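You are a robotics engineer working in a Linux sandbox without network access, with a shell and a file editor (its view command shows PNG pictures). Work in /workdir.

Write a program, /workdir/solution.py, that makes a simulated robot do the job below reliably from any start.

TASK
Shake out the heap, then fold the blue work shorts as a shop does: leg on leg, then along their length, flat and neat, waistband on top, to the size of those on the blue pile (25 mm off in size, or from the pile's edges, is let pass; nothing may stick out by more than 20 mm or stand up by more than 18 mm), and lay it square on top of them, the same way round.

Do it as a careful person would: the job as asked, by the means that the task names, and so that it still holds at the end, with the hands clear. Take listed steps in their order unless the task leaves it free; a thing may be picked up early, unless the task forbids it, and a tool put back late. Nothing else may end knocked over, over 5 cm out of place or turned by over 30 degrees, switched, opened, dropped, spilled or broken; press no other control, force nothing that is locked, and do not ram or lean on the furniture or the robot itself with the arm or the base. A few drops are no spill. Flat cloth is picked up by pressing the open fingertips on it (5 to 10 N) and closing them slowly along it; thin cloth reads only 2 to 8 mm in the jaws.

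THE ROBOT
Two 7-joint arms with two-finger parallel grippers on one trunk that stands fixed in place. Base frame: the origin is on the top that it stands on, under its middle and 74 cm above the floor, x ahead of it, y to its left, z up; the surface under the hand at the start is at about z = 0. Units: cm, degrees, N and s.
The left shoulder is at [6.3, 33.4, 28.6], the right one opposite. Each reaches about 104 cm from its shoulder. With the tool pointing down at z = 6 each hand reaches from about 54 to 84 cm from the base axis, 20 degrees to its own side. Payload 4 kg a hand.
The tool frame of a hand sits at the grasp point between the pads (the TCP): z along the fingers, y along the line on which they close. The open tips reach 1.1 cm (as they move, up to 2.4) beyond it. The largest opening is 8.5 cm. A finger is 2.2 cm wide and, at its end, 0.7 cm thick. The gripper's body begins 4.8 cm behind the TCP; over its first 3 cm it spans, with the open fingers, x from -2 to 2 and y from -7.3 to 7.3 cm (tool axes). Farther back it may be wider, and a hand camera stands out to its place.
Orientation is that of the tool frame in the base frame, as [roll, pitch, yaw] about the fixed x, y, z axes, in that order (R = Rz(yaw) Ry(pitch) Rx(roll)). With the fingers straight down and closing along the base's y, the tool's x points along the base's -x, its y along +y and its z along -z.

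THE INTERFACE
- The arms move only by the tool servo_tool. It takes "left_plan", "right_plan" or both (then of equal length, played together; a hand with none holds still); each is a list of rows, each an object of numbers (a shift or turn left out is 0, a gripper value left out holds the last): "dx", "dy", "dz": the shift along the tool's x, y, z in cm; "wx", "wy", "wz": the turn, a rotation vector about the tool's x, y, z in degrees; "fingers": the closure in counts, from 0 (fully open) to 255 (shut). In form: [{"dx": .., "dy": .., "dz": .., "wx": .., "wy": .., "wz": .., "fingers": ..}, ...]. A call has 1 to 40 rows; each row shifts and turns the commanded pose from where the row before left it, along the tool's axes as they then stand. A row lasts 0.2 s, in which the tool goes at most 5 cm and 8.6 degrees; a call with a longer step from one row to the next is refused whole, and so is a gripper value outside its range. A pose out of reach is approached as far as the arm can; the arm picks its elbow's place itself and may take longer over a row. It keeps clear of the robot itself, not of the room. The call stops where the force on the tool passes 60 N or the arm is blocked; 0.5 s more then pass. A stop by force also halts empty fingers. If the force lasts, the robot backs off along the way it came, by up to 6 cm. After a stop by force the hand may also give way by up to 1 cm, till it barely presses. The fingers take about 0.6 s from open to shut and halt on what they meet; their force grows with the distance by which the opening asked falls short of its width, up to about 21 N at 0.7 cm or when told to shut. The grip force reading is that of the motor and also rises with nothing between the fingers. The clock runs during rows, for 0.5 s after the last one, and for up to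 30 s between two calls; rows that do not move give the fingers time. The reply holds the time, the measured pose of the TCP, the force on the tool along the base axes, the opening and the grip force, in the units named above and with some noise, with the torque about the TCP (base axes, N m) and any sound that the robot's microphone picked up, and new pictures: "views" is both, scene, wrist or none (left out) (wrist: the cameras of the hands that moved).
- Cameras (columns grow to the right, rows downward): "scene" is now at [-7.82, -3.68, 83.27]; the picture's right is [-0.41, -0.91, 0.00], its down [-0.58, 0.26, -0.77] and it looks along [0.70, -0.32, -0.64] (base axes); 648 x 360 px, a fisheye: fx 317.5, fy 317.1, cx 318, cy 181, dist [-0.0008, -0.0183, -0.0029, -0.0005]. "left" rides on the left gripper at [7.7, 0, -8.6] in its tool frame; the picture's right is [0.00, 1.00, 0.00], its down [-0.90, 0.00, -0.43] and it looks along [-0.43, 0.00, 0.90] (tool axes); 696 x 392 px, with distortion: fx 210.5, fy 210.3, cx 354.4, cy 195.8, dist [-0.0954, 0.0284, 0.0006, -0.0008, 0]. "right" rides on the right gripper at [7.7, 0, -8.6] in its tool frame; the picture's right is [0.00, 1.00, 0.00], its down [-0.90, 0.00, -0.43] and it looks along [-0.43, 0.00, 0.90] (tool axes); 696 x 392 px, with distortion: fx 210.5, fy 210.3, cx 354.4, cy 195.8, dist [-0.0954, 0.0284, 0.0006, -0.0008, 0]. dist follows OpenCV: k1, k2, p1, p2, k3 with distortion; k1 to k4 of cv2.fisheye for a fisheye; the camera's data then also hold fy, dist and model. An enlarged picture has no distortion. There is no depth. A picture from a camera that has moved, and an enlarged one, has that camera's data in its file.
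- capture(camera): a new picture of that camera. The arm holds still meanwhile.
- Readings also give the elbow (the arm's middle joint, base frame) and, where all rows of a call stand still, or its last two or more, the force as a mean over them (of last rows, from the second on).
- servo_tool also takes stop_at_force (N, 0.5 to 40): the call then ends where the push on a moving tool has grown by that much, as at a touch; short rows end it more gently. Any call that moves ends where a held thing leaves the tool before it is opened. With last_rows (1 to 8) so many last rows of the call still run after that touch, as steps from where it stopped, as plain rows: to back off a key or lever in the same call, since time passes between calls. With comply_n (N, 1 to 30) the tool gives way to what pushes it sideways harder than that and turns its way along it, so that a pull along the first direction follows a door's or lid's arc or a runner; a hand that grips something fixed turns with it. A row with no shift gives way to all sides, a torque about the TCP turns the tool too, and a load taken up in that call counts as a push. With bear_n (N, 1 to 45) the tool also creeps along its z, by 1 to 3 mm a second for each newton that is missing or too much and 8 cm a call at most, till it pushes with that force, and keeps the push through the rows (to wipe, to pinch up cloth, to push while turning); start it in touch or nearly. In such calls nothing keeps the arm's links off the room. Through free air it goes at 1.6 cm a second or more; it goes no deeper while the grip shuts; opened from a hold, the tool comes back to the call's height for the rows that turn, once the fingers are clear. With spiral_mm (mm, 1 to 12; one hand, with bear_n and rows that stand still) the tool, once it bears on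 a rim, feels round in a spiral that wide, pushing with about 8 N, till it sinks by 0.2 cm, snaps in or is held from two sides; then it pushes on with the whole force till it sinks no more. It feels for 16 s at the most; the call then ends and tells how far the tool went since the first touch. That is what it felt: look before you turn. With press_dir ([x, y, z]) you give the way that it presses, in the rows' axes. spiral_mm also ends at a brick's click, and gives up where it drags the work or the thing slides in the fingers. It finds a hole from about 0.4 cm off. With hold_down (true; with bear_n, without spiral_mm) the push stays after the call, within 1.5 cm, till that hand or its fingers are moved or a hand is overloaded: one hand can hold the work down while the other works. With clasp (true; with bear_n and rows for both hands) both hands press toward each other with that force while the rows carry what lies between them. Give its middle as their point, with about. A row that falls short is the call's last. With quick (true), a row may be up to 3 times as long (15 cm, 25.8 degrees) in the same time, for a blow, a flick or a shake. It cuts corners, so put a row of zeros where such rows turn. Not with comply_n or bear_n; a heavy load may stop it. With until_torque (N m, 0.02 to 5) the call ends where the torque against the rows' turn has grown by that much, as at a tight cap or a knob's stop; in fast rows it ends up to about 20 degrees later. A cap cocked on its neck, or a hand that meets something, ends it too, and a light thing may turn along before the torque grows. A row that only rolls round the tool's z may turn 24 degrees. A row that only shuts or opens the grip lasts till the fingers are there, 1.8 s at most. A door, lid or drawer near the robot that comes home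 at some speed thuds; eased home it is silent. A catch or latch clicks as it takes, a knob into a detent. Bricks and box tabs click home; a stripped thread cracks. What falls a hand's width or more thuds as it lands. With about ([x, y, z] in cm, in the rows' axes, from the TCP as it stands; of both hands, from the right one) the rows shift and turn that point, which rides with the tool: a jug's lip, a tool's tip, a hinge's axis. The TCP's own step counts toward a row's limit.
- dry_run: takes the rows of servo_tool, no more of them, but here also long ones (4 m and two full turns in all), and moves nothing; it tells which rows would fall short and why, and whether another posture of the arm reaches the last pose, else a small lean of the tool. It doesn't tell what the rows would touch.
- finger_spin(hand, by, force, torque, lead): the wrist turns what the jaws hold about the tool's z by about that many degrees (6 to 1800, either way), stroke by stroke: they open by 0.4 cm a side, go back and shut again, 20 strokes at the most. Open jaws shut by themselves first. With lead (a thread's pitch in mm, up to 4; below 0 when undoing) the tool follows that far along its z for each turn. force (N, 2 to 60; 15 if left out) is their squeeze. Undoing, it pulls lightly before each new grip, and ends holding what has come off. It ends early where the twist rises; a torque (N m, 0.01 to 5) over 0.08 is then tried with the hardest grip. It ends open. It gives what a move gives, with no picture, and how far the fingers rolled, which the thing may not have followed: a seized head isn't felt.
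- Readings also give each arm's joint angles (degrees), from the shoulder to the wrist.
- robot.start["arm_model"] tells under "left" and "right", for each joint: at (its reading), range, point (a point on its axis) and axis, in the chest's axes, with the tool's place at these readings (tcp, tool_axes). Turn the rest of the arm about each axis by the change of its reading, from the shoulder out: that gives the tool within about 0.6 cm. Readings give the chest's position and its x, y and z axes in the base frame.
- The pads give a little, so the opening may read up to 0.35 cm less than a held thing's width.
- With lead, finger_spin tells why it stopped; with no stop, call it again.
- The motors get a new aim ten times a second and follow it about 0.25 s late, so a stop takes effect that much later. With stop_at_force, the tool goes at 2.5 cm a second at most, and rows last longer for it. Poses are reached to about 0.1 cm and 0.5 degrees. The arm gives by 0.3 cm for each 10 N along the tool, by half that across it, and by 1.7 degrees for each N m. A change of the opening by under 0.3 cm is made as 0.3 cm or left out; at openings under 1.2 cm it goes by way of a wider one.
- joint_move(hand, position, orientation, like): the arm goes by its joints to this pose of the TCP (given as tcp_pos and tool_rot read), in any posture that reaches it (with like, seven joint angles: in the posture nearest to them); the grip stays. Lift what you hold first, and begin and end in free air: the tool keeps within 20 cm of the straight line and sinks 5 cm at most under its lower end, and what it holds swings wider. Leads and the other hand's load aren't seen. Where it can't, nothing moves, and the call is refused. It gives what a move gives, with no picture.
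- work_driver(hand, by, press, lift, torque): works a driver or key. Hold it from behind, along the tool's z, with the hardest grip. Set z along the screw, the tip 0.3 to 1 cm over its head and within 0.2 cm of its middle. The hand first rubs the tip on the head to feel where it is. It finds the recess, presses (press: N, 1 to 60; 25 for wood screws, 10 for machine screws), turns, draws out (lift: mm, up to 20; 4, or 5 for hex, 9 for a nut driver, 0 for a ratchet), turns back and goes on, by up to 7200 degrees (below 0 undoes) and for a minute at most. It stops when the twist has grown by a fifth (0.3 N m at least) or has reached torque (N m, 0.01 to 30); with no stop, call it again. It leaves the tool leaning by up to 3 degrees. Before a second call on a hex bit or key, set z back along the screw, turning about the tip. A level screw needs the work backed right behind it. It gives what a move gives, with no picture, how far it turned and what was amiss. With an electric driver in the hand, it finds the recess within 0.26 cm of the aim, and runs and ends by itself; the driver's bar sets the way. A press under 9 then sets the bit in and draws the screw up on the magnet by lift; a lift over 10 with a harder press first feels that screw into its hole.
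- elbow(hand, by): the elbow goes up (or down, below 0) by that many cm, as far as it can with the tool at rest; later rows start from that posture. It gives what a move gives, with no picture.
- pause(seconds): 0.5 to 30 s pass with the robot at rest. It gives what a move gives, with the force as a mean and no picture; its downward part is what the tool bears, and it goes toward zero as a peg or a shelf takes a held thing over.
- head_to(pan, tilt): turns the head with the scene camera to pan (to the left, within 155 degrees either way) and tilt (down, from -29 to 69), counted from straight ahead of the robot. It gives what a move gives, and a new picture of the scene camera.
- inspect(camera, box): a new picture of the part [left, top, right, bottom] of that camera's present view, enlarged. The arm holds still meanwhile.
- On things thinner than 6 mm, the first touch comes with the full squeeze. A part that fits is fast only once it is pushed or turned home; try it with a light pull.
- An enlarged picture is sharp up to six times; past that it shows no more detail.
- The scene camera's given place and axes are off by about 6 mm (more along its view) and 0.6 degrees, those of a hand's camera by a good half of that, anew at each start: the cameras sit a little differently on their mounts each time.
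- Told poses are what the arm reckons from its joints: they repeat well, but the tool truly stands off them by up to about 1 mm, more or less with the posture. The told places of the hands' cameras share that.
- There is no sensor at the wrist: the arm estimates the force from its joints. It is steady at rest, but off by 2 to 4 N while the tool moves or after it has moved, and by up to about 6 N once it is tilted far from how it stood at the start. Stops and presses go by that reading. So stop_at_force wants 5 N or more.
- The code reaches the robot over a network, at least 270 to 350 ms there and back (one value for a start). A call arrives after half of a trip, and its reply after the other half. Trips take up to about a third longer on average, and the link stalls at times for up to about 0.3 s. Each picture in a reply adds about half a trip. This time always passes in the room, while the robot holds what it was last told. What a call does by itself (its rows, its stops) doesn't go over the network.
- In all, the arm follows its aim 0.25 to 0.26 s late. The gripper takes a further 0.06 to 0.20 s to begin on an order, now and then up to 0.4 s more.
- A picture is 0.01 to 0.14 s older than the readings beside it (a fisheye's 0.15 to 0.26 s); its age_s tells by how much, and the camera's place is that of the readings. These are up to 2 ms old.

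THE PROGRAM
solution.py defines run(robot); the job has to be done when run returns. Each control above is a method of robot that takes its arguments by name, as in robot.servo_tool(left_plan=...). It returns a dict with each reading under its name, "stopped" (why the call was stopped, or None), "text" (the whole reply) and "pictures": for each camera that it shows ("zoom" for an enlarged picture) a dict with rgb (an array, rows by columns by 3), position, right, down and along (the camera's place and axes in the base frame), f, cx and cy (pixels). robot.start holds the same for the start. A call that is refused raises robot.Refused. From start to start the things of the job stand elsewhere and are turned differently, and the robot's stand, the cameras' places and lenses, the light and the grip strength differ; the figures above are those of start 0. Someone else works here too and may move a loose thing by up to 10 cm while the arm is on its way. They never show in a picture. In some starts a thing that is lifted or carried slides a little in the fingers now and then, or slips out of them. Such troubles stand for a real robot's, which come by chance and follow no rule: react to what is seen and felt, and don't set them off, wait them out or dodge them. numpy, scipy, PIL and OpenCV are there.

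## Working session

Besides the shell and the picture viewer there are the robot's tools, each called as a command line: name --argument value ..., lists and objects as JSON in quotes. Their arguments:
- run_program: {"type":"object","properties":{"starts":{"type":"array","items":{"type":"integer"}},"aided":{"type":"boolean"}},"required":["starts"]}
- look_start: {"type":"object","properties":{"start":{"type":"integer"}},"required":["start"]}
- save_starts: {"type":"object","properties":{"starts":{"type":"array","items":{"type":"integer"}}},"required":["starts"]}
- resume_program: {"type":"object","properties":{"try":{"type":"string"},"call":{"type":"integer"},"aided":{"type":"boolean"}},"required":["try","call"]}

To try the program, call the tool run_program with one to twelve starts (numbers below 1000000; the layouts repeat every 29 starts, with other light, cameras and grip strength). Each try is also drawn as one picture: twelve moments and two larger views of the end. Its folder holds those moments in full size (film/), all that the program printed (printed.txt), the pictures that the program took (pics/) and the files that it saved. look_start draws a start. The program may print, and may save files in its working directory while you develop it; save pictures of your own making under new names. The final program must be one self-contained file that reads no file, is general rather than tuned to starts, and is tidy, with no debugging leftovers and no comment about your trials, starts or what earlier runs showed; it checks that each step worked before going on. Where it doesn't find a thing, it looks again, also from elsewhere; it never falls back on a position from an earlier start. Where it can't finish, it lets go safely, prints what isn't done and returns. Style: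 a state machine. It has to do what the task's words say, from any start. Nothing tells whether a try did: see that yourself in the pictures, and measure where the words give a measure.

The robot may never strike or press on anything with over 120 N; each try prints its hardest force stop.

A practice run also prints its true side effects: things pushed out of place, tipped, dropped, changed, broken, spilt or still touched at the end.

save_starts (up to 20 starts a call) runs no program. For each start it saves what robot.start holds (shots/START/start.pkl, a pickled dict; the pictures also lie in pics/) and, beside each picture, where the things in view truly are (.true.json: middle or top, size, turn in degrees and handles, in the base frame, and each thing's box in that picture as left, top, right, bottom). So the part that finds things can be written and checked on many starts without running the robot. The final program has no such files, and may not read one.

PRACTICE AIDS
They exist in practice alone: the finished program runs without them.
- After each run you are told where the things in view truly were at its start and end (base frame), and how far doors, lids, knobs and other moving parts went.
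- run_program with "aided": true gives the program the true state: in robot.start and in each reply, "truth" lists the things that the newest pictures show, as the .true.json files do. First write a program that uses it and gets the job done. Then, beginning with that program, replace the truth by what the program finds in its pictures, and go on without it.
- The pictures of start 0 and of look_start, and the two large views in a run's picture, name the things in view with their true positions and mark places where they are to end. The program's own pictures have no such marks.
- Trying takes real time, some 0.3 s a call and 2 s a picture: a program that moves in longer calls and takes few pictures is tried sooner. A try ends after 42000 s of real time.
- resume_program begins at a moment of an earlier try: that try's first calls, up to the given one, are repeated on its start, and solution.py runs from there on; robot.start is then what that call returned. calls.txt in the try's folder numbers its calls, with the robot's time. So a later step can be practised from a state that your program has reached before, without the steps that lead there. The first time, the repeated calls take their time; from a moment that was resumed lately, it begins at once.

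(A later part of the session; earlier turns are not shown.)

```bash
sleep 120; for s in 12 20 3 0 19 25; do echo "## $s"; cut -c1-170 /tmp/mock$s.txt | tail -32; done; ps aux | grep mock.py | wc -l; grep "^==" /tmp/mock_start3/log.txt | tr '\n' ' ' | cut -c1-900
```

```text
## 12
  MOCK strain 5.4 gap 20.2 roll 81 ['move', 'stretch', 'lay_pair'] [20. -6. 56.] [ 25. -38.  56.]
  MOCK strain 2.2 gap 22.9 roll 80 ['stretch', 'lay_pair', 'run'] [18.  5. 56.] [ 27. -49.  56.]
  MOCK strain 6.8 gap 13.5 roll 81 ['move', 'carry', 'lay_pair'] [21. -9. 63.] [ 25. -35.  63.]
  MOCK strain 6.8 gap 18.9 roll 81 ['shake', 'lay_pair', 'run'] [21. -9. 63.] [ 25. -35.  63.]
  MOCK strain 5.4 gap 20.2 roll 81 ['move', 'stretch', 'lay_pair'] [20. -6. 56.] [ 25. -38.  56.]
  MOCK strain 2.2 gap 22.9 roll 80 ['stretch', 'lay_pair', 'run'] [18.  5. 56.] [ 27. -49.  56.]
apex ['left', 'right'] ['left', 'right']
  MOCK strain 6.8 gap 7.5 roll 103 ['move', 'carry', 'lay_pair'] [21. -9. 63.] [ 25. -35.  63.]
  MOCK strain 6.8 gap 18.9 roll 81 ['shake', 'lay_pair', 'run'] [21. -9. 63.] [ 25. -35.  63.]
  MOCK strain 5.4 gap 20.2 roll 81 ['move', 'stretch', 'lay_pair'] [20. -6. 56.] [ 25. -38.  56.]
  MOCK strain 2.2 gap 22.9 roll 80 ['stretch', 'lay_pair', 'run'] [18.  5. 56.] [ 27. -49.  56.]
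pair [-32.   0.] [ 68.  -13.5] 10.0 1.1
  MOCK strain 5.9 gap 16.8 roll 78 ['move', 'carry', 'lay_pair'] [22. -7. 63.] [ 26. -34.  63.]
  MOCK strain 5.9 gap 19.2 roll 78 ['shake', 'lay_pair', 'run'] [22. -7. 63.] [ 26. -34.  63.]
  MOCK strain 4.0 gap 24.0 roll 77 ['move', 'stretch', 'lay_pair'] [21.  1. 56.] [ 28. -43.  56.]
  MOCK strain 0.0 gap 1.3 roll 141 ['move', 'lay', 'lay_open'] [48. 14.  4.] [16.  5.  4.]
  MOCK strain 0.0 gap 10.0 roll 142 ['release', 'lay_open', 'run'] [48. 15.  4.] [16.  7.  4.]
  MOCK strain 0.0 gap 8.9 roll 142 ['move', 'withdraw', 'lay_open'] [40. 56. 28.] [ 40. -56.  28.]
NOTE ends -0.1 [44.5, 44.5] w 37.0
NOTE gap 6.5 at 41.4 -0.1
NOTE gap 2.8 at 41.4 0.0
NOTE halved 0.012 [ 15.5 -13.5] -55.0 area 1062 seam [0.291 4.38  4.38 ]
  MOCK strain 0.0 gap 0.5 roll 83 ['move', 'reach', 'pinch'] [ 48. -22.   3.] [ 33. -31.   3.]
  MOCK strain 0.0 gap 0.5 roll 83 ['work_fingers', 'pinch', 'grasp'] [ 48. -22.   3.] [ 33. -31.   3.]
  MOCK strain 0.0 gap 0.6 roll 83 ['move', 'grasp', 'take_cross_fold'] [ 48. -22.   6.] [ 33. -31.   6.]
  MOCK strain 0.0 gap -0.0 roll 83 ['move', 'carry', 'lay_on_pile'] [53. 18. 39.] [38.  6. 39.]
  MOCK strain 0.0 gap 1.9 roll 56 ['shake', 'lay_on_pile', 'run'] [53. 18. 39.] [38.  6. 39.]
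  MOCK strain 0.0 gap 1.2 roll 70 ['move', 'lay', 'lay_on_pile'] [74. -9.  8.] [ 60. -21.   7.]
  MOCK strain 0.0 gap 1.2 roll 71 ['release', 'lay_on_pile', 'run'] [ 74. -10.   8.] [ 61. -22.   7.]
  MOCK strain 0.0 gap 1.2 roll 71 ['move', 'withdraw', 'lay_on_pile'] [40. 56. 28.] [ 40. -56.  28.]
NOTE done [-15.7 -12.3] [12.8 14.2] seam [0.27 4.7  4.22]

## 20
The shorts lie folded on the pile.
20 plan left ([28.0, -21.0], 80.0, 4.3) ([32.0, 15.0], -90.0, 2.1) ([64.0, -24.0], 5.0, 3.1) ([32.0, 3.0], -75.0, 12.7) ([14.0, 20.0], -60.0, 22.9)
  MOCK strain 8.7 gap 14.0 roll 80 ['move', 'carry', 'lay_pair'] [ 18. -14.  63.] [ 20. -40.  63.]
  MOCK strain 8.6 gap 15.8 roll 80 ['shake', 'lay_pair', 'run'] [ 18. -14.  63.] [ 20. -40.  63.]
  MOCK strain 6.9 gap 15.0 roll 80 ['move', 'stretch', 'lay_pair'] [ 18. -11.  56.] [ 21. -43.  56.]
  MOCK strain 3.4 gap 15.1 roll 80 ['stretch', 'lay_pair', 'run'] [17. -0. 56.] [ 22. -54.  56.]
apex ['left', 'right'] ['left', 'right']
  MOCK strain 8.6 gap 7.9 roll 104 ['move', 'carry', 'lay_pair'] [ 18. -14.  63.] [ 20. -40.  63.]
  MOCK strain 8.6 gap 15.8 roll 80 ['shake', 'lay_pair', 'run'] [ 18. -14.  63.] [ 20. -40.  63.]
  MOCK strain 6.9 gap 15.0 roll 80 ['move', 'stretch', 'lay_pair'] [ 18. -11.  56.] [ 21. -43.  56.]
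  MOCK strain 3.4 gap 15.1 roll 80 ['stretch', 'lay_pair', 'run'] [17. -0. 56.] [ 22. -54.  56.]
  MOCK strain 8.7 gap 14.0 roll 80 ['move', 'carry', 'lay_pair'] [ 18. -14.  63.] [ 20. -40.  63.]
  MOCK strain 8.6 gap 15.8 roll 80 ['shake', 'lay_pair', 'run'] [ 18. -14.  63.] [ 20. -40.  63.]
  MOCK strain 6.9 gap 15.0 roll 80 ['move', 'stretch', 'lay_pair'] [ 18. -11.  56.] [ 21. -43.  56.]
  MOCK strain 3.4 gap 15.1 roll 80 ['stretch', 'lay_pair', 'run'] [17. -0. 56.] [ 22. -54.  56.]
apex ['left', 'right'] ['left', 'right']
  MOCK strain 8.6 gap 7.9 roll 104 ['move', 'carry', 'lay_pair'] [ 18. -14.  63.] [ 20. -40.  63.]
  MOCK strain 8.6 gap 15.8 roll 80 ['shake', 'lay_pair', 'run'] [ 18. -14.  63.] [ 20. -40.  63.]
  MOCK strain 6.9 gap 15.0 roll 80 ['move', 'stretch', 'lay_pair'] [ 18. -11.  56.] [ 21. -43.  56.]
  MOCK strain 3.4 gap 15.1 roll 80 ['stretch', 'lay_pair', 'run'] [17. -0. 56.] [ 22. -54.  56.]
  MOCK strain 0.0 gap 1.6 roll 133 ['move', 'lay', 'lay_open'] [48.  6.  4.] [16. -2.  4.]
NOTE ends 0.0 [44.5, 44.5] w 37.0
NOTE gap 6.8 at 41.4 0.1
NOTE gap 2.8 at 41.4 0.0
NOTE halved 0.017 [14.1 19.4] -60.0 area 927 seam [0.282 4.38  4.38 ]
NOTE done [-15.5 -12.3] [13.  14.2] seam [0.27 4.7  4.22]

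## 3
The shorts lie folded on the pile.
3 plan left ([29.0, -12.0], 70.0, 1.2) ([32.0, 2.0], -50.0, 1.4) ([76.0, -16.0], 0.0, 0.0) ([26.0, 8.0], -35.0, 2.2) ([20.0, -15.0], -35.0, 0.4)
  MOCK strain 2.8 gap 10.5 roll 90 ['move', 'carry', 'lay_pair'] [31. -3. 63.] [ 31. -30.  63.]
  MOCK strain 2.8 gap 19.8 roll 55 ['shake', 'lay_pair', 'run'] [31. -3. 63.] [ 31. -30.  63.]
  MOCK strain 1.7 gap 21.0 roll 54 ['move', 'stretch', 'lay_pair'] [31. -0. 56.] [ 31. -33.  56.]
apex ['right', 'left'] ['right']
  MOCK strain 2.8 gap 13.9 roll 57 ['move', 'carry', 'lay_pair'] [31. -3. 63.] [ 31. -30.  63.]
  MOCK strain 2.8 gap 19.8 roll 55 ['shake', 'lay_pair', 'run'] [31. -3. 63.] [ 31. -30.  63.]
  MOCK strain 1.7 gap 21.0 roll 54 ['move', 'stretch', 'lay_pair'] [31. -0. 56.] [ 31. -33.  56.]
  MOCK strain 2.8 gap 12.6 roll 74 ['move', 'carry', 'lay_pair'] [31. -3. 63.] [ 31. -30.  63.]
  MOCK strain 2.8 gap 19.8 roll 55 ['shake', 'lay_pair', 'run'] [31. -3. 63.] [ 31. -30.  63.]
  MOCK strain 1.7 gap 21.0 roll 54 ['move', 'stretch', 'lay_pair'] [31. -0. 56.] [ 31. -33.  56.]
apex ['right', 'left'] ['right']
  MOCK strain 2.8 gap 13.9 roll 57 ['move', 'carry', 'lay_pair'] [31. -3. 63.] [ 31. -30.  63.]
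  MOCK strain 2.8 gap 19.8 roll 55 ['shake', 'lay_pair', 'run'] [31. -3. 63.] [ 31. -30.  63.]
  MOCK strain 1.7 gap 21.0 roll 54 ['move', 'stretch', 'lay_pair'] [31. -0. 56.] [ 31. -33.  56.]
pair [-32.   0.] [ 75.5 -16.5] 0.0 0.0
  MOCK strain 2.8 gap 17.9 roll 55 ['move', 'carry', 'lay_pair'] [31. -3. 63.] [ 31. -30.  63.]
  MOCK strain 2.8 gap 19.8 roll 55 ['shake', 'lay_pair', 'run'] [31. -3. 63.] [ 31. -30.  63.]
  MOCK strain 1.9 gap 23.6 roll 53 ['move', 'stretch', 'lay_pair'] [31.  6. 56.] [ 31. -38.  56.]
NOTE ends 0.1 [44.5, 44.5] w 37.0
NOTE gap 6.5 at 41.4 0.1
NOTE gap 2.8 at 41.4 0.0
NOTE halved 0.023 [ 20. -15.] -35.0 area 1070 seam [0.287 4.38  4.38 ]
NOTE done [-15.5 -12.4] [13.1 14.1] seam [0.26 4.38 4.38]

## 0
The shorts lie folded on the pile.
0 plan right ([29.0, -21.0], 70.0, 1.7) ([30.0, 4.0], -70.0, 1.0) ([71.0, -21.0], 15.0, 0.1) ([28.0, -18.0], 45.0, 3.3) ([28.0, -18.0], 25.0, 3.4)
  MOCK strain 1.9 gap 13.9 roll 85 ['move', 'carry', 'lay_pair'] [ 25. -19.  63.] [ 31. -45.  63.]
  MOCK strain 1.0 gap 15.2 roll 85 ['shake', 'lay_pair', 'run'] [ 25. -19.  63.] [ 31. -45.  63.]
apex ['left', 'right'] ['left', 'right']
  MOCK strain 1.0 gap 7.6 roll 109 ['move', 'carry', 'lay_pair'] [ 25. -19.  63.] [ 31. -45.  63.]
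  MOCK strain 1.0 gap 15.2 roll 85 ['shake', 'lay_pair', 'run'] [ 25. -19.  63.] [ 31. -45.  63.]
  MOCK strain 1.9 gap 13.9 roll 85 ['move', 'carry', 'lay_pair'] [ 25. -19.  63.] [ 31. -45.  63.]
  MOCK strain 1.0 gap 15.2 roll 85 ['shake', 'lay_pair', 'run'] [ 25. -19.  63.] [ 31. -45.  63.]
apex ['left', 'right'] ['left', 'right']
  MOCK strain 1.0 gap 7.6 roll 109 ['move', 'carry', 'lay_pair'] [ 25. -19.  63.] [ 31. -45.  63.]
  MOCK strain 1.0 gap 15.2 roll 85 ['shake', 'lay_pair', 'run'] [ 25. -19.  63.] [ 31. -45.  63.]
pair [-32.   0.] [ 71.  -25.5] 10.0 0.0
  MOCK strain 1.9 gap 15.4 roll 80 ['move', 'carry', 'lay_pair'] [ 25. -19.  63.] [ 29. -45.  63.]
  MOCK strain 1.9 gap 15.4 roll 80 ['shake', 'lay_pair', 'run'] [ 25. -19.  63.] [ 29. -45.  63.]
NOTE ends -0.1 [44.5, 44.5] w 36.9
NOTE gap 6.5 at 41.4 -0.1
NOTE gap 3.0 at 41.4 -0.1
NOTE halved 0.017 [ 27.5 -18. ] 25.0 area 1071 seam [0.286 4.7   4.06 ]
  MOCK strain 0.0 gap 2.2 roll 163 ['move', 'carry', 'lay_on_pile'] [53.  8. 39.] [42. -7. 39.]
  MOCK strain 0.0 gap 2.4 roll 163 ['shake', 'lay_on_pile', 'run'] [53.  8. 39.] [42. -7. 39.]
  MOCK strain 0.0 gap 2.3 roll 163 ['move', 'lay', 'lay_on_pile'] [ 80. -13.   8.] [ 69. -29.   7.]
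NOTE done [-15.5 -12.4] [13.  14.1] seam [0.277 4.7   4.22 ]

## 19
The shorts lie folded on the pile.
19 plan right ([29.0, -8.0], 70.0, 1.0) ([29.0, 26.0], -80.0, 2.9) ([76.0, 26.0], 5.0, 4.9) ([28.0, 2.0], 45.0, 8.1) ([42.0, -10.0], 45.0, 0.0)
  MOCK strain 3.5 gap 11.3 roll 77 ['move', 'carry', 'lay_pair'] [30. 35. 63.] [32.  8. 63.]
  MOCK strain 3.5 gap 19.5 roll 52 ['shake', 'lay_pair', 'run'] [30. 35. 63.] [32.  8. 63.]
  MOCK strain 2.4 gap 20.8 roll 51 ['move', 'stretch', 'lay_pair'] [30. 37. 56.] [33.  5. 56.]
apex ['right', 'left'] ['right', 'left']
  MOCK strain 3.5 gap 13.2 roll 84 ['move', 'carry', 'lay_pair'] [30. 35. 63.] [32.  8. 63.]
  MOCK strain 3.5 gap 19.5 roll 52 ['shake', 'lay_pair', 'run'] [30. 35. 63.] [32.  8. 63.]
  MOCK strain 2.4 gap 20.8 roll 51 ['move', 'stretch', 'lay_pair'] [30. 37. 56.] [33.  5. 56.]
  MOCK strain 3.5 gap 11.3 roll 77 ['move', 'carry', 'lay_pair'] [30. 35. 63.] [32.  8. 63.]
  MOCK strain 3.5 gap 19.5 roll 52 ['shake', 'lay_pair', 'run'] [30. 35. 63.] [32.  8. 63.]
  MOCK strain 2.4 gap 20.8 roll 51 ['move', 'stretch', 'lay_pair'] [30. 37. 56.] [33.  5. 56.]
apex ['right', 'left'] ['right', 'left']
  MOCK strain 3.5 gap 13.2 roll 84 ['move', 'carry', 'lay_pair'] [30. 35. 63.] [32.  8. 63.]
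  MOCK strain 3.5 gap 19.5 roll 52 ['shake', 'lay_pair', 'run'] [30. 35. 63.] [32.  8. 63.]
  MOCK strain 2.4 gap 20.8 roll 51 ['move', 'stretch', 'lay_pair'] [30. 37. 56.] [33.  5. 56.]
NOTE ends 0.4 [44.5, 44.25] w 37.0
NOTE gap 6.5 at 41.3 0.4
NOTE gap 3.0 at 41.3 0.4
NOTE halved 0.020 [ 42.5 -10.5] 45.0 area 1066 seam [0.281 4.54  4.06 ]
  MOCK strain 0.0 gap 2.2 roll 144 ['move', 'reach', 'pinch'] [45. 24.  3.] [57. 10.  3.]
  MOCK strain 0.0 gap 2.2 roll 144 ['work_fingers', 'pinch', 'grasp'] [45. 24.  3.] [57. 10.  3.]
  MOCK strain 0.0 gap 2.2 roll 144 ['move', 'grasp', 'take_cross_fold'] [45. 24.  6.] [57. 10.  6.]
  MOCK strain 0.0 gap -3.1 roll 144 ['move', 'carry', 'lay_on_pile'] [ 4. 50. 39.] [16. 34. 39.]
  MOCK strain 0.0 gap -3.9 roll 49 ['shake', 'lay_on_pile', 'run'] [ 4. 50. 39.] [16. 34. 39.]
  MOCK strain 0.0 gap -4.7 roll 73 ['move', 'lay', 'lay_on_pile'] [31. 72.  7.] [42. 56.  7.]
NOTE done [-15.4 -12.6] [13.2 13.9] seam [0.26 4.7  4.22]

## 25
The shorts lie folded on the pile.
25 plan right ([29.0, -8.0], 70.0, 1.0) ([32.0, 14.0], -90.0, 2.4) ([74.0, 16.0], -20.0, 4.9) ([28.0, -3.0], 45.0, 3.9) ([42.0, -16.0], 45.0, 0.2)
apex ['right', 'left'] ['right', 'left']
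apex ['right', 'left'] ['right', 'left']
NOTE ends -0.4 [44.25, 44.5] w 37.7
NOTE gap 6.2 at 41.3 -0.5
NOTE gap 3.0 at 41.3 -0.5
NOTE halved 0.018 [ 42.5 -16.4] 45.0 area 1068 seam [0.28 4.22 4.22]
  MOCK strain 0.0 gap 0.5 roll 107 ['move', 'carry', 'lay_on_pile'] [11. 41. 39.] [26. 29. 39.]
NOTE done [-15.4 -12.7] [13.2 14. ] seam [0.273 4.38  4.54 ]

1
== look_round == take_heap == shake_out == take_tail == lay_pair == check_pair == take_apex == lay_pair == check_pair == hang_afresh == shake_out == take_tail == lay_pair == check_pair == take_apex == lay_pair == check_pair == lay_pair == check_pair == lay_open == check_open == close_gap == take_middle == lay_halved == check_halved == take_cross_fold == lay_on_pile == pat_flat == pat_flat == pat_flat == check_done 
```

```bash
cd /workdir; ls; wc -l src/*; cat dev/build.sh; cat src/variants*
```

```text
__pycache__
dev
exp
pics
runs
shots
solution.py
src
src_037
src_039
src_042
src_043
src_old
start0
  320 src/a_geo.py
  452 src/b_arms.py
  346 src/c_eye.py
  501 src/d_job.py
  151 src/d_plan.py
    2 src/variants.py
   56 src/z_dev.py
 1828 total
cd /workdir; cat src/a_geo.py src/b_arms.py src/c_eye.py src/d_plan.py src/d_job.py src/z_dev.py src/variants.py > solution.py; python3 -m py_compile solution.py
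BASE = dict(limit=720, quit=1)
VARIANTS = {'*': BASE}
```

```bash
cd /workdir; cat src/a_geo.py; cat src/b_arms.py
```

```text
"""Shake out a pair of shorts, fold them twice and lay them on the pile.

Units are cm and degrees, in the robot's base frame.
"""
import functools
import itertools

import cv2
import numpy as np
from scipy.ndimage import binary_fill_holes, gaussian_filter1d, map_coordinates, median_filter
from scipy.optimize import least_squares
from scipy.spatial.transform import Rotation

HANDS = ("left", "right")
SIDE = {"left": 1, "right": -1}
OTHER = {"left": "right", "right": "left"}

# Outline of a folded pair: first axis from the middle fold to the side seam,
# second axis from the cross fold to the waistband.
FOLDED = np.array([(-15.5, -12.4), (11.2, -12.7), (13.4, 6.5), (5.7, 6.7),
                   (3.7, 9.7), (3.7, 13.8), (-15.1, 14.0)])
PILE_SIZE, PILE_TOP = (31.7, 27.8), 3.2
WAIST, LENGTH = 37.4, 45.7          # of the shorts when they lie open
LIGHT_PINCH = 3.4   # an opening that gathers only the top layer
TIP = 2.4           # the shut fingertips reach this far beyond the tool point


# ---------------------------------------------------------------- geometry

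def unit(v):
    v = np.asarray(v, float)
    return v / (np.linalg.norm(v) + 1e-12)


def dist(a, b):
    return np.linalg.norm(np.asarray(a, float) - b, axis=-1)


def heading(angle):
    return np.array([np.cos(np.radians(angle)), np.sin(np.radians(angle))])


def bearing(v):
    return float(np.degrees(np.arctan2(v[1], v[0])))


def wrap(angle, period=360):
    return (angle + period / 2) % period - period / 2


def short_of(value, least):
    return np.maximum(least - value, 0)


def placed(shape, origin, angle):
    """Points of a shape whose first axis is laid along the given angle."""
    shape = np.asarray(shape, float)
    return (np.asarray(origin) + shape[..., :1] * heading(angle)
            + shape[..., 1:] * heading(angle + 90))


def local(points, origin, angle):
    """The inverse of placed()."""
    d = np.asarray(points, float) - origin
    return np.stack([d @ heading(angle), d @ heading(angle + 90)], -1)


def lifted(points, z):
    points = np.asarray(points, float)
    return np.concatenate([points, np.full(points.shape[:-1] + (1,), float(z))], -1)


def outline(polygon, spacing=0.5):
    """Evenly spaced points round a polygon."""
    ends = zip(polygon, np.roll(polygon, -1, 0))
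    return np.vstack([np.linspace(a, b, max(1, int(dist(a, b) / spacing)), endpoint=False)
                      for a, b in ends])


# ---------------------------------------------------------------- plan grid

RES = 0.25
CORNER = np.array([105.0, 95.0])
GRID = np.stack(np.meshgrid(CORNER[0] - RES * np.arange(440),
                            CORNER[1] - RES * np.arange(760), indexing="ij"), -1)


def cell(points):
    """Column and row of points in the plan grid."""
    return ((CORNER - np.asarray(points, float)) / RES)[..., ::-1]


def value_at(field, points):
    c = cell(points).reshape(-1, 2)
    values = map_coordinates(field, [c[:, 1], c[:, 0]], order=1, mode="nearest")
    return values.reshape(np.shape(points)[:-1])


def disc(radius):
    size = 2 * int(round(radius / RES)) + 1
    return cv2.getStructuringElement(cv2.MORPH_ELLIPSE, (size, size))


def depth(mask):
    """Signed distance to a mask's border, positive inside."""
    inside = cv2.distanceTransform(mask.astype("u1"), cv2.DIST_L2, 5)
    outside = cv2.distanceTransform((~mask).astype("u1"), cv2.DIST_L2, 5)
    return RES * np.clip(np.where(mask, inside - 0.5, 0.5 - outside), -999, 999)


def grown(mask, by):
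    return depth(mask) > -by


def opened(mask, radius):
    return cv2.morphologyEx(mask.astype("u1"), cv2.MORPH_OPEN, disc(radius)) > 0


def filled(polygon):
    mask = np.zeros(GRID.shape[:2], "u1")
    cv2.fillPoly(mask, [np.round(cell(polygon) * 8).astype("i4")], 1, shift=3)
    return mask > 0


def border(mask):
    """Evenly spaced points round a mask, and the inward normals there."""
    rings = cv2.findContours(mask.astype("u1"), cv2.RETR_EXTERNAL, cv2.CHAIN_APPROX_NONE)[0]
    columns, rows = max(rings, key=len)[::4, 0].T
    points = gaussian_filter1d(outline(GRID[rows, columns], RES), 6, axis=0, mode="wrap")
    along = np.roll(points, -1, 0) - np.roll(points, 1, 0)
    return points, along[:, ::-1] * [-1, 1] / (np.linalg.norm(along, axis=1, keepdims=True) + 1e-9)


def area(mask):
    return mask.sum() * RES ** 2


def blobs(mask, least):
    """The connected parts of a mask with at least that area, largest first."""
    _, labels, stats, _ = cv2.connectedComponentsWithStats(mask.astype("u1"))
    order = 1 + np.argsort(-stats[1:, 4])
    return [labels == i for i in order if stats[i, 4] * RES ** 2 >= least]


# ---------------------------------------------------------------- pictures

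def project(picture, points):
    """Pixels of points in a picture, and which of them lie inside it."""
    d = np.asarray(points, float) - picture["position"]
    x, y, z = (d @ np.asarray(picture[axis]) for axis in ("right", "down", "along"))
    k = picture.get("dist")
    if k is not None and picture.get("model") == "fisheye":
        r = np.hypot(x, y) + 1e-9
        t = np.arctan2(r, z)
        gain = t * np.polyval([k[3], k[2], k[1], k[0], 1], t * t) / r
        u, v, seen = x * gain, y * gain, t < 1.1
    else:
        seen = z > 0.5
        u, v = x / np.maximum(z, 0.5), y / np.maximum(z, 0.5)
        if k is not None:
            r2 = u * u + v * v
            seen = seen & (r2 < 5)
            gain = np.polyval([k[4], k[1], k[0], 1], r2)
            u, v = (u * gain + 2 * k[2] * u * v + k[3] * (r2 + 2 * u * u),
                    v * gain + 2 * k[3] * u * v + k[2] * (r2 + 2 * v * v))
    u = u * picture["f"] + picture["cx"]
    v = v * picture.get("fy", picture["f"]) + picture["cy"]
    rows, columns = picture["rgb"].shape[:2]
    seen = seen & (u >= 0) & (u <= columns - 1) & (v >= 0) & (v <= rows - 1)
    return np.stack([u, v], -1), seen


def sample(picture, image, points):
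    """An image's values where its picture shows a 2-d array of points."""
    pixels, seen = project(picture, points)
    pixels = np.where(seen[..., None], pixels, -9).astype("f4")
    return cv2.remap(image, pixels[..., 0], pixels[..., 1], cv2.INTER_LINEAR), seen


def blueness(picture, blur=1.0):
    rgb = cv2.GaussianBlur(picture["rgb"].astype("f4"), (0, 0), blur)
    return (rgb[..., 2] - rgb[..., 0]) / (rgb.sum(-1) + 15)


def plan_blueness(picture, z):
    return sample(picture, blueness(picture), lifted(GRID, z))


def cast(picture, points, z):
    """Where the camera's rays through points meet the level z."""
    eye = np.asarray(picture["position"], float)
    d = np.asarray(points, float) - eye
    return eye[:2] + d[..., :2] * ((z - eye[2]) / np.minimum(d[..., 2:], -1.0))


def corrected(picture, error):
    """A picture with its camera moved by a shift and a turn in its own axes."""
    axes = np.array([picture[axis] for axis in ("right", "down", "along")], float).T
    right, down, along = (axes @ Rotation.from_rotvec(error[3:], degrees=True).as_matrix()).T
    return dict(picture, position=picture["position"] + axes @ error[:3],
                right=right, down=down, along=along)


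def find_pads(picture, tcp, axes):
    """A point on the shut jaws and the point where the picture seems to show it.

    The mark is the pair of light pads between the dark fingers.
    """
    step = 0.05
    face = np.sign(axes[:, 0] @ (picture["position"] - tcp))
    origin = tcp + TIP * axes[:, 2] + 1.1 * face * axes[:, 0]
    z, y = np.meshgrid(np.arange(-4.2, -0.9, step), np.arange(-1.15, 1.16, step), indexing="ij")
    mark = ((z > -3.6) & (abs(y) > 0.07) & (abs(y) < 0.58)).astype("f4")
    z, y = np.meshgrid(np.arange(-7.2, 2.1, step), np.arange(-4.15, 4.16, step), indexing="ij")
    points = origin + z[..., None] * axes[:, 2] + y[..., None] * axes[:, 1]
    grey, _ = sample(picture, picture["rgb"].astype("f4").mean(-1), points)
    match = cv2.matchTemplate(grey, cv2.GaussianBlur(mark, (0, 0), 1.2), cv2.TM_CCOEFF_NORMED)
    _, best, _, (column, row) = cv2.minMaxLoc(match)
    if best < 0.8:
        return None
    return origin, origin + (row * step - 3) * axes[:, 2] + (column * step - 3) * axes[:, 1]


def camera_error(view, sightings):
    """The mounting error that explains where the pads were seen."""
    def misfit(error):
        moved = corrected(view, error)
        off = [project(moved, true)[0] - project(view, seen)[0] for true, seen in sightings]
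        return np.r_[np.ravel(off) / 0.3, error / [0.6, 0.6, 1.2, 0.6, 0.6, 0.6]]
    return least_squares(misfit, np.zeros(6), loss="soft_l1", f_scale=3).x


def tones(picture):
    """The blueness of the table's wood and of the cloth."""
    blue, seen = plan_blueness(picture, 0)
    wood = float(np.percentile(blue[seen & (dist(GRID, (26, 0)) < 12)], 40))
    near = seen & (GRID[..., 0] > 18) & (dist(GRID, (0, 0)) < 90)
    cloth = opened(near & (blue > wood + 0.17) & (blue < wood + 0.33), 5)
    return wood, float(np.percentile(blue[cloth], 60)) if cloth.any() else wood + 0.23


def find_table(picture, wood, hidden):
    """The corners of the table top: the rectangle best lined by steps from wood to dark."""
    blue, seen = plan_blueness(picture, 0)
    red = cv2.GaussianBlur(picture["rgb"][..., 0].astype("f4"), (0, 0), 0.7)
    light = sample(picture, np.log(red + 10), lifted(GRID, 0))[0]
    layers = np.dstack([light, blue, seen & ~hidden]).astype("f4")
    along, across = np.arange(-20, 115.0), np.arange(-95, 96.0)
    lattice = np.stack(np.meshgrid(along, across, indexing="ij"), -1)
    fits = []
    for angle in np.arange(-70, 70.1, 1):
        where = cell(placed(lattice, (0, 0), angle)).astype("f4")
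        turned = cv2.remap(layers, where, None, cv2.INTER_LINEAR)

        def edge(way, axis):
            inner, outer = np.roll(turned, way, axis), np.roll(turned, -way, axis)
            step = np.clip((inner[..., 0] - outer[..., 0]) / 0.25, 0, 1)
            counts = (inner[..., 1] < wood + 0.06) & (np.roll(outer, -way, axis)[..., 1] < wood + 0.17)
            return (step * counts - 0.2) * inner[..., 2] * outer[..., 2]

        lefts = np.where(across > 10, edge(1, 1).cumsum(0), -99)
        rights = np.where(across < -10, edge(-1, 1).cumsum(0), -99)
        fronts = edge(1, 0).cumsum(1)
        rows, left, right = np.arange(len(along)), lefts.argmax(1), rights.argmax(1)
        score = lefts[rows, left] + rights[rows, right] + fronts[rows, left] - fronts[rows, right]
        far = np.where(along > 45, score, -99).argmax()
        fits.append((score[far], angle, along[far], across[left[far]], across[right[far]]))
    _, angle, far, left, right = max(fits)
    return placed([(-20, right), (far, right), (far, left), (-20, left)], (0, 0), angle)


def fit_outline(shape, mask, hidden, guesses, foot=None):
    """The (misfit, origin, angle) of a shape whose border best follows a mask's.

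    The misfit is the share of the area in which the two differ. For a thick
    thing, foot tells where the picture shows the lower end of its sides.
    """
    field, blind = depth(mask), depth(hidden)
    rim = outline(shape)

    def offsets(x):
        points = placed(rim, x[:2], x[2])
        off = value_at(field, points)
        if foot is not None:
            off = np.minimum(off, value_at(field, foot(points)))
        return np.where(value_at(blind, points) > -1, 0.3, off)

    def misfit(x):
        return area((filled(placed(shape, x[:2], x[2])) ^ mask) & ~hidden) / max(area(mask), 1)

    fits = [least_squares(offsets, guess, loss="cauchy", f_scale=0.5, max_nfev=25).x
            for guess in sorted(guesses, key=misfit)[:5]]
    best = min(fits, key=misfit)
    return misfit(best), best[:2], wrap(best[2])


def find_pile(picture, parts, hidden):
    """The (misfit, centre, angle) of the pile, from the pieces of cloth seen at its top's level."""
    def foot(points):
        return cast(picture, lifted(points, PILE_TOP / 2), PILE_TOP)

    fits = [(1.0, np.zeros(2), 0.0)]
    for part in parts:
        part = binary_fill_holes(part)
        middle = GRID[part].mean(0)
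        guesses = [np.r_[middle - placed((-2.5, -1), (0, 0), a), a] for a in range(0, 360, 10)]
        fits.append(fit_outline(FOLDED, part, hidden, guesses, foot))
    return min(fits, key=lambda fit: fit[0])


def shadow(picture, rods, z):
    """What rods (end, end, radius) hide of the level z in a picture."""
    eye = np.asarray(picture["position"], float)
    rays = lifted(GRID[::2, ::2], z) - eye
    rays /= np.linalg.norm(rays, axis=-1, keepdims=True)
    hidden = np.zeros(rays.shape[:2], bool)
    for a, b, radius in rods:
        for point in np.linspace(a, b, 2 + int(dist(a, b) / 4)) - eye:
            hidden |= rays @ point > np.sqrt(max(point @ point - radius ** 2, 0))
    return hidden.repeat(2, 0).repeat(2, 1)


# ---------------------------------------------------------------- arms
#
# A pose is [x, y, z, yaw, lean_x, lean_y]: the place of the shut fingertips, the
# side on which the hand's camera stands, and where the fingers point off the plumb.

UPPER_ARM, FOREARM, HAND = 42.1, 31.4, 33.4
DOWN = np.diag([1.0, -1.0, -1.0])
# The knuckles and the camera's corners, from the fingertips, in the tool's axes.
BULGES = np.array([(0, 7, -8.5), (0, -7, -8.5), (10, 4, -10), (10, -4, -10)])


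def shoulder(hand):
    return np.array([6.0, 33.0 * SIDE[hand], 28.6])


def tool_axes(pose):
    lean = Rotation.from_rotvec([pose[5], -pose[4], 0], degrees=True)
    return (lean * Rotation.from_euler("z", pose[3], degrees=True)).as_matrix() @ DOWN


def posture(hand, tip, leans):
    """For each lean: how far the arm is from being at ease, and its upper arm's angle from upright."""
    size = np.linalg.norm(leans, axis=-1, keepdims=True) + 1e-9
    axis = np.concatenate([np.sin(np.radians(size)) * leans / size, -np.cos(np.radians(size))], -1)
    wrist = tip - HAND * axis - shoulder(hand)
    span, out = np.linalg.norm(wrist, axis=-1), np.linalg.norm(wrist[..., :2], axis=-1)
    rise = np.arctan2(wrist[..., 2], out)

    def corner(side, other):
        return np.arccos(np.clip((side ** 2 + span ** 2 - other ** 2) / (2 * side * span), -1, 1))

    slope = rise - corner(FOREARM, UPPER_ARM)
    along = np.cos(slope) * (wrist[..., :2] * axis[..., :2]).sum(-1) / out + np.sin(slope) * axis[..., 2]
    bend = np.degrees(np.arccos(np.clip(along, -1, 1)))
    return (np.maximum.reduce([0 * span, span - 70.5, 30 - span, 15 - out, (bend - 106) / 2]),
            90 - np.degrees(rise + corner(UPPER_ARM, FOREARM)))


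def eased(hand, pose, way=None):
    """The pose with the least added lean, along a given way or else the arm's, that is at ease.

    An upright upper arm is shunned too, as the arm winds itself up there.
    """
    pose = np.array(pose, float)
    if way is None:
        way = unit(pose[:2] - shoulder(hand)[:2])
    amounts = np.arange(-60, 101.0)
    leans = pose[4:] + amounts[:, None] * way
    strain, tilt = posture(hand, pose[:3], leans)
    pose[4:] = leans[np.argmin(100 * strain + 3 * short_of(tilt, 9) + abs(amounts))]
< truncated lines 373-481 >
....T @ to_axes).as_rotvec(degrees=True)
            row = dict(zip(("dx", "dy", "dz", "wx", "wy", "wz"),
                           map(float, np.r_[axes.T @ (to_place - place), turn])))
            if fingers is not None:
                counts = np.atleast_1d(fingers)
                row["fingers"] = int(counts[min(i, len(counts) - 1)])
                self.shut[hand] = row["fingers"] == 255
            rows.append(row)
            place, axes = to_place, to_axes
        return rows

    def play(self, paths, fingers=None, **options):
        """Runs one row for each pose. Fingers: counts for all hands, or by hand."""
        counts = fingers if isinstance(fingers, dict) else dict.fromkeys(paths, fingers)
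        self.holding = [hand for hand in HANDS if self.holds(hand) and counts.get(hand) is None]
        plans = {hand + "_plan": self.rows(hand, poses, counts.get(hand))
                 for hand, poses in paths.items()}
        return self.read(self.robot.servo_tool(**plans, **options))

    def route(self, stations, step):
        """Poses, one for each row, that lead the hands together through the stations."""
        turn = 7.5 if step < 5 else min(2.2 * step, 22)
        here = {hand: self.poses[hand] for station in stations for hand in station}
        paths = {hand: [] for hand in here}
        for station in stations:
            goal = {hand: np.asarray(station.get(hand, here[hand]), float) for hand in here}
            ts = np.linspace(0, 1, 41)
            fine = {hand: np.array([here[hand] + t * (goal[hand] - here[hand]) for t in ts])
                    for hand in here}
            for hand in here:
                fine[hand][1:] = [eased(hand, pose) if pose[2] > 7 else pose for pose in fine[hand][1:]]
                goal[hand] = fine[hand][-1]
            moves = np.array([np.diff(poses, axis=0) for poses in fine.values()])
            turns = np.linalg.norm(moves[..., 3:], axis=-1)
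            shifts = np.linalg.norm(moves[..., :3], axis=-1) + TIP * np.radians(turns)
            clock = np.r_[0, np.cumsum(np.maximum(shifts / step, turns / turn).max(0) + 1e-6)]
            ticks = np.linspace(0, clock[-1], int(np.ceil(clock[-1])) + 1)[1:]
            for hand in here:
                paths[hand] += list(np.stack([np.interp(ticks, clock, c) for c in fine[hand].T], -1))
            here = goal
        return paths

    def move(self, *stations, step=9.0, fingers=None):
        """Moves through stations, each a pose by hand, at step cm a row."""
        paths = self.route(stations, step)
        for _ in range(4):
            for first in range(0, len(next(iter(paths.values()))), 40):
                part = {hand: poses[first:first + 40] for hand, poses in paths.items()}
                reply = self.play(part, fingers, quick=step > 5 or first > 0)
                self.check_stop(reply)
                gaps = np.max([dist(np.array(poses)[:, :3], self.poses[hand][:3])
                               for hand, poses in part.items()], axis=0)
                if gaps[-1] > 1.2 or reply["stopped"]:
                    break
            else:
                return
            log('SHORT', gaps[-1].round(1), reply['text'].replace('\n', ' | '))  #DEV
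            self.raise_elbows()
            rest = range(first + min(gaps.argmin() + 1, len(gaps) - 1), len(next(iter(paths.values()))))
            paths = self.route([{hand: poses[i] for hand, poses in paths.items()} for i in rest], step)
        if gaps[-1] > 4:
            raise Setback("an arm can't get where it should")

    def swing(self, start, goal):
        """Stations that lead free hands round their shoulders rather than close past them."""
        stations = [{} for _ in range(4)]
        for hand in goal:
            centre = shoulder(hand)[:2]
            a, b = start[hand][:2] - centre, goal[hand][:2] - centre
            for station, t in zip(stations, (0.25, 0.5, 0.75, 1)):
                pose = (1 - t) * start[hand] + t * goal[hand]
                pose[:2] = centre + (((1 - t) * np.hypot(*a) + t * np.hypot(*b))
                                     * heading((1 - t) * bearing(a) + t * bearing(b)))
                station[hand] = eased(hand, pose) if t < 1 else pose
        return stations

    def rest_pose(self, hand):
        return np.array([40.0, 56.0 * SIDE[hand], 26, 0, 0, 0])

    def unwind(self, hand, pose):
        """Goes to a pose by the joints, into the usual posture: elbow up and wrist unwound."""
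        axes, out = tool_axes(pose), bearing(pose[:3] - shoulder(hand))
        try:
            self.read(self.robot.joint_move(
                hand=hand, position=(pose[:3] - TIP * axes[:, 2]).tolist(),
                orientation=Rotation.from_matrix(axes).as_euler("xyz", degrees=True).tolist(),
                like=[-SIDE[hand] * out, 18, 0, 90, 0, 72, SIDE[hand] * out]))
        except self.robot.Refused:
            log('REFUSED unwind', hand)  #DEV
            self.move(*self.swing(self.poses, {hand: pose}))

    def home(self, hands=HANDS):
        """Sends hands to their rest poses, first the one that is most on the other's side."""
        for hand in sorted(hands, key=lambda hand: SIDE[hand] * self.xy(hand)[1]):
            self.unwind(hand, self.rest_pose(hand))

    def twisted(self, hand):
        """Whether the arm has wound itself far from its usual posture."""
        joints = self.reply[hand + "_joint angles"]
        out = bearing(self.poses[hand][:3] - shoulder(hand))
        return abs(joints[0] + SIDE[hand] * out) > 80 or abs(joints[2]) > 100 or abs(joints[4]) > 80

    def raise_elbows(self):
        """Brings up an elbow that has drifted sideways; the hands stay where they are."""
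        for hand in HANDS:
            _, tilt, drift = self.reply[hand + "_joint angles"][:3]
            if tilt > 12 and 45 < abs(drift) < 100:
                note('elbow ' + hand)  #DEV
                self.read(self.robot.elbow(hand=hand, by=20))
                note('  ->')  #DEV

    def lift(self, z, hands=HANDS):
        """A station straight above the hands, at z or higher."""
        return {hand: raised(self.poses[hand], max(0, z - self.poses[hand][2])) for hand in hands}

    def withdraw(self, hands=HANDS, fingers=None):
        """Straight up from the cloth, and out of the head camera's way."""
        up = self.lift(14, hands)
        self.move({hand: raised(self.poses[hand], 2) for hand in hands}, up,
                  *self.swing(up, {hand: self.rest_pose(hand) for hand in hands}), step=12, fingers=fingers)
        self.home([hand for hand in hands if self.twisted(hand)])

    def let_go(self, hands=HANDS, opening=5.0):
        self.play({hand: [self.poses[hand]] * 2 for hand in hands}, closure(opening))

    def reach(self, low, openings):
        """Brings free hands down on poses by hand, from above."""
        for hand in filter(self.twisted, low):
            self.move(self.lift(18, [hand]))
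            self.home([hand])
        start = self.lift(12, low)
        self.move(start, *self.swing(start, {hand: raised(pose, 11) for hand, pose in low.items()}),
                  *[{hand: raised(pose, z) for hand, pose in low.items()} for z in (4.6, 3, 1.4, 0, 0)],
                  fingers={hand: closure(openings[hand]) for hand in low})

    def pinch(self, grips, over=0.0, force=7):
        """Presses the open tips on the cloth and closes them slowly along it."""
        self.reach({hand: level(hand, grip.place, over + 0.5, grip.yaw) for hand, grip in grips.items()},
                   {hand: grip.opening for hand, grip in grips.items()})
        self.latest = next(iter(grips))
        for _ in range(2):
            stop = self.work_fingers(grips, np.r_[0, 0, 0, np.linspace(0, 1, 7)], force)["stopped"]
            note('pinch')  #DEV
            if not stop:
                return
            log('STOP pinch', stop)  #DEV
        self.let_go(grips)
        raise Setback("a pinch was stopped: " + stop)

    def work_fingers(self, grips, shares, force):
        """Moves the pressing fingertips through shares of their grips' closing."""
        return self.play({hand: [self.poses[hand]] * len(shares) for hand in grips},
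                         {hand: [closure(grip.opening + share * (grip.rest - grip.opening)) for share in shares]
                          for hand, grip in grips.items()}, bear_n=force)

    def both_hold(self, least, most=(2, 2)):
        """Whether what the left and the right hand hold is as thick as it should be."""
        return all(low < self.width(hand) < high for hand, low, high in zip(HANDS, least, most))

    def grasp(self, grips, least, most=(2, 2), over=0.0, force=8):
        """Pinches with both hands, and tells whether they hold the right thickness, also when lifted a little.

        If they don't, they spread the cloth out again and leave it.
        """
        self.pinch(grips, over, force)
        if self.both_hold(least):
            low = dict(self.poses)
            self.move(self.lift(3.5), step=3)
            note('lifted')  #DEV
            if self.both_hold(least, most):
                return True
            self.move(low, step=3)
        self.work_fingers(grips, np.linspace(0.8, 0, 6), force)
        self.withdraw()
        return False

    def pat(self, hand, poses, opening):
        """Dabs the fingertips down on each pose in turn, and withdraws."""
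        start = self.lift(12, [hand])
        self.move(start, *self.swing(start, {hand: raised(poses[0], 8)}), fingers=closure(opening))
        self.move(*[{hand: raised(pose, z)} for pose in poses for z in (6.5, 3.2, 1.1, 0, 0, 0, 4, 6.5)], step=7)
        self.withdraw([hand])

    def shake(self, hands=HANDS, stroke=8):
        reply = self.play({hand: [raised(self.poses[hand], -stroke), self.poses[hand]] * 2
                           + [self.poses[hand]] * 2 for hand in hands}, quick=True)
        self.check_stop(reply)

    def check_stop(self, reply):
        """A stop is harmless only if it is for cloth that left a hand, and no hand has lost its hold by that."""
        if reply["stopped"]:
            log('STOP', reply['stopped'])  #DEV
            if "left the tool" not in reply["stopped"]:
                raise Setback("a move was stopped: " + reply["stopped"])
            self.check_hold(self.holding)

    def check_hold(self, hands=HANDS):
        for hand in hands:
            if not self.holds(hand):
                raise Setback("the %s hand doesn't hold the cloth" % hand)


class Grip:
    """A pinch: its place and yaw, and the openings before and after."""

    def __init__(self, place, yaw, opening, rest=0.0):
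        self.place, self.yaw, self.opening, self.rest = np.asarray(place, float), yaw, opening, rest

    def tips(self):
        return placed([(0, self.opening / 2), (0, -self.opening / 2)], self.place, self.yaw)


def roll(hand, place, yaw):
    """How far a wrist is rolled from its middle."""
    return abs(yaw - bearing(place - shoulder(hand)[:2]))


def choose_yaws(grips, later=None):
    """Turns each grip by half a turn or not, to leave the wrists the most room.

    Later holds the places by hand to which the cloth is then carried.
    """
    hands = list(grips)
    axis = bearing(grips["left"].place - grips["right"].place) if later else 0
    turn = wrap(bearing(later["left"] - later["right"]) - axis) if later else 0

    def cost(yaws):
        rolls = [roll(hand, grips[hand].place, yaw) for hand, yaw in zip(hands, yaws)]
        if later is None:
            return max(rolls)
        rolls += [roll(hand, later[hand], yaw + turn) for hand, yaw in zip(hands, yaws)]
        one, other = (grips[hand].place + np.outer((6, 8.5, 11), heading(yaw)) for hand, yaw in zip(hands, yaws))
        camera_under = sum(0.1 * short_of(90, dist(later[hand], shoulder(hand)[:2])) * angle
                           for hand, angle in zip(hands, rolls[2:]))
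        return max(rolls) + 0.1 * sum(rolls) + camera_under + 60 * short_of(dist(one[:, None], other).min(), 6)

    options = [wrap(grips[hand].yaw, 180) + np.array([-180, 0, 180]) for hand in hands]
    for hand, yaw in zip(hands, min(itertools.product(*options), key=cost)):
        grips[hand].yaw = float(yaw)
    return grips


class Hold:
    """Cloth that hangs between the two hands, which keep their distance and their yaws to it."""

    def __init__(self, arms, span, yaw=None):
        self.arms, self.span = arms, span
        self.middle = (arms.xy("left") + arms.xy("right")) / 2
        self.axis = bearing(arms.xy("left") - arms.xy("right"))
        self.yaws = {hand: arms.yaw(hand) - self.axis if yaw is None else yaw for hand in HANDS}

    def station(self, middle, z, make=aloft):
        half = self.span / 2 * heading(self.axis)
        return {hand: make(hand, middle + SIDE[hand] * half, z, self.axis + self.yaws[hand]) for hand in HANDS}

    def carry(self, places, z):
        """Lifts the cloth, and brings the hands over places by hand."""
        start, axis, goal = self.middle, self.axis, (places["left"] + places["right"]) / 2
        turn = wrap(bearing(places["left"] - places["right"]) - axis)
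        stations = [self.arms.lift(6), self.station(start, 0.55 * z)]
        for share in np.linspace(0, 1, 3 + int(abs(turn) / 20))[1:]:
            self.axis = axis + share * turn
            stations.append(self.station(start + share * (goal - start), z * min(1, 0.55 + share)))
        self.middle = goal
        self.arms.move(*stations, step=8)
        self.arms.check_hold()

    def stretch(self, least, most, z):
        """Draws the hands apart at a height till the cloth is taut, then gives it some slack."""
        arms, stations, self.span = self.arms, [], least
        arms.move(self.station(self.middle, z), step=4)
        for self.span in np.linspace(least, most, 2 + int((most - least) / 2))[1:]:
            stations.append(self.station(self.middle, z))
        arms.play({hand: [station[hand] for station in stations] for hand in HANDS}, stop_at_force=6)
        self.span = arms.span() - 2
        log('span', round(arms.span(), 1))  #DEV
        arms.move(self.station(self.middle, z))

    def lay(self, end, way, path, over=0.0, step=7.0):
        """Draws the cloth out along a way, by a path of (distance before the end, height)."""
        self.middle = end
        self.arms.move(*[self.station(end - back * way, over + z, aloft if z > 4 else level)
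                         for back, z in path], step=step)
        self.arms.check_hold()

    def release(self, sweep, opening):
        """Opens the hands and sweeps each a little way, so that the pinched pleat falls over."""
        arms, paths = self.arms, {}
        for hand in HANDS:
            pose = raised(arms.poses[hand], 0.4 * opening * abs(arms.axes(hand)[2, 1]))
            paths[hand] = [eased(hand, shifted(pose, share * sweep)) for share in (0, 0.2, 0.6, 1, 1)]
        arms.play(paths, closure(opening), quick=True)
```

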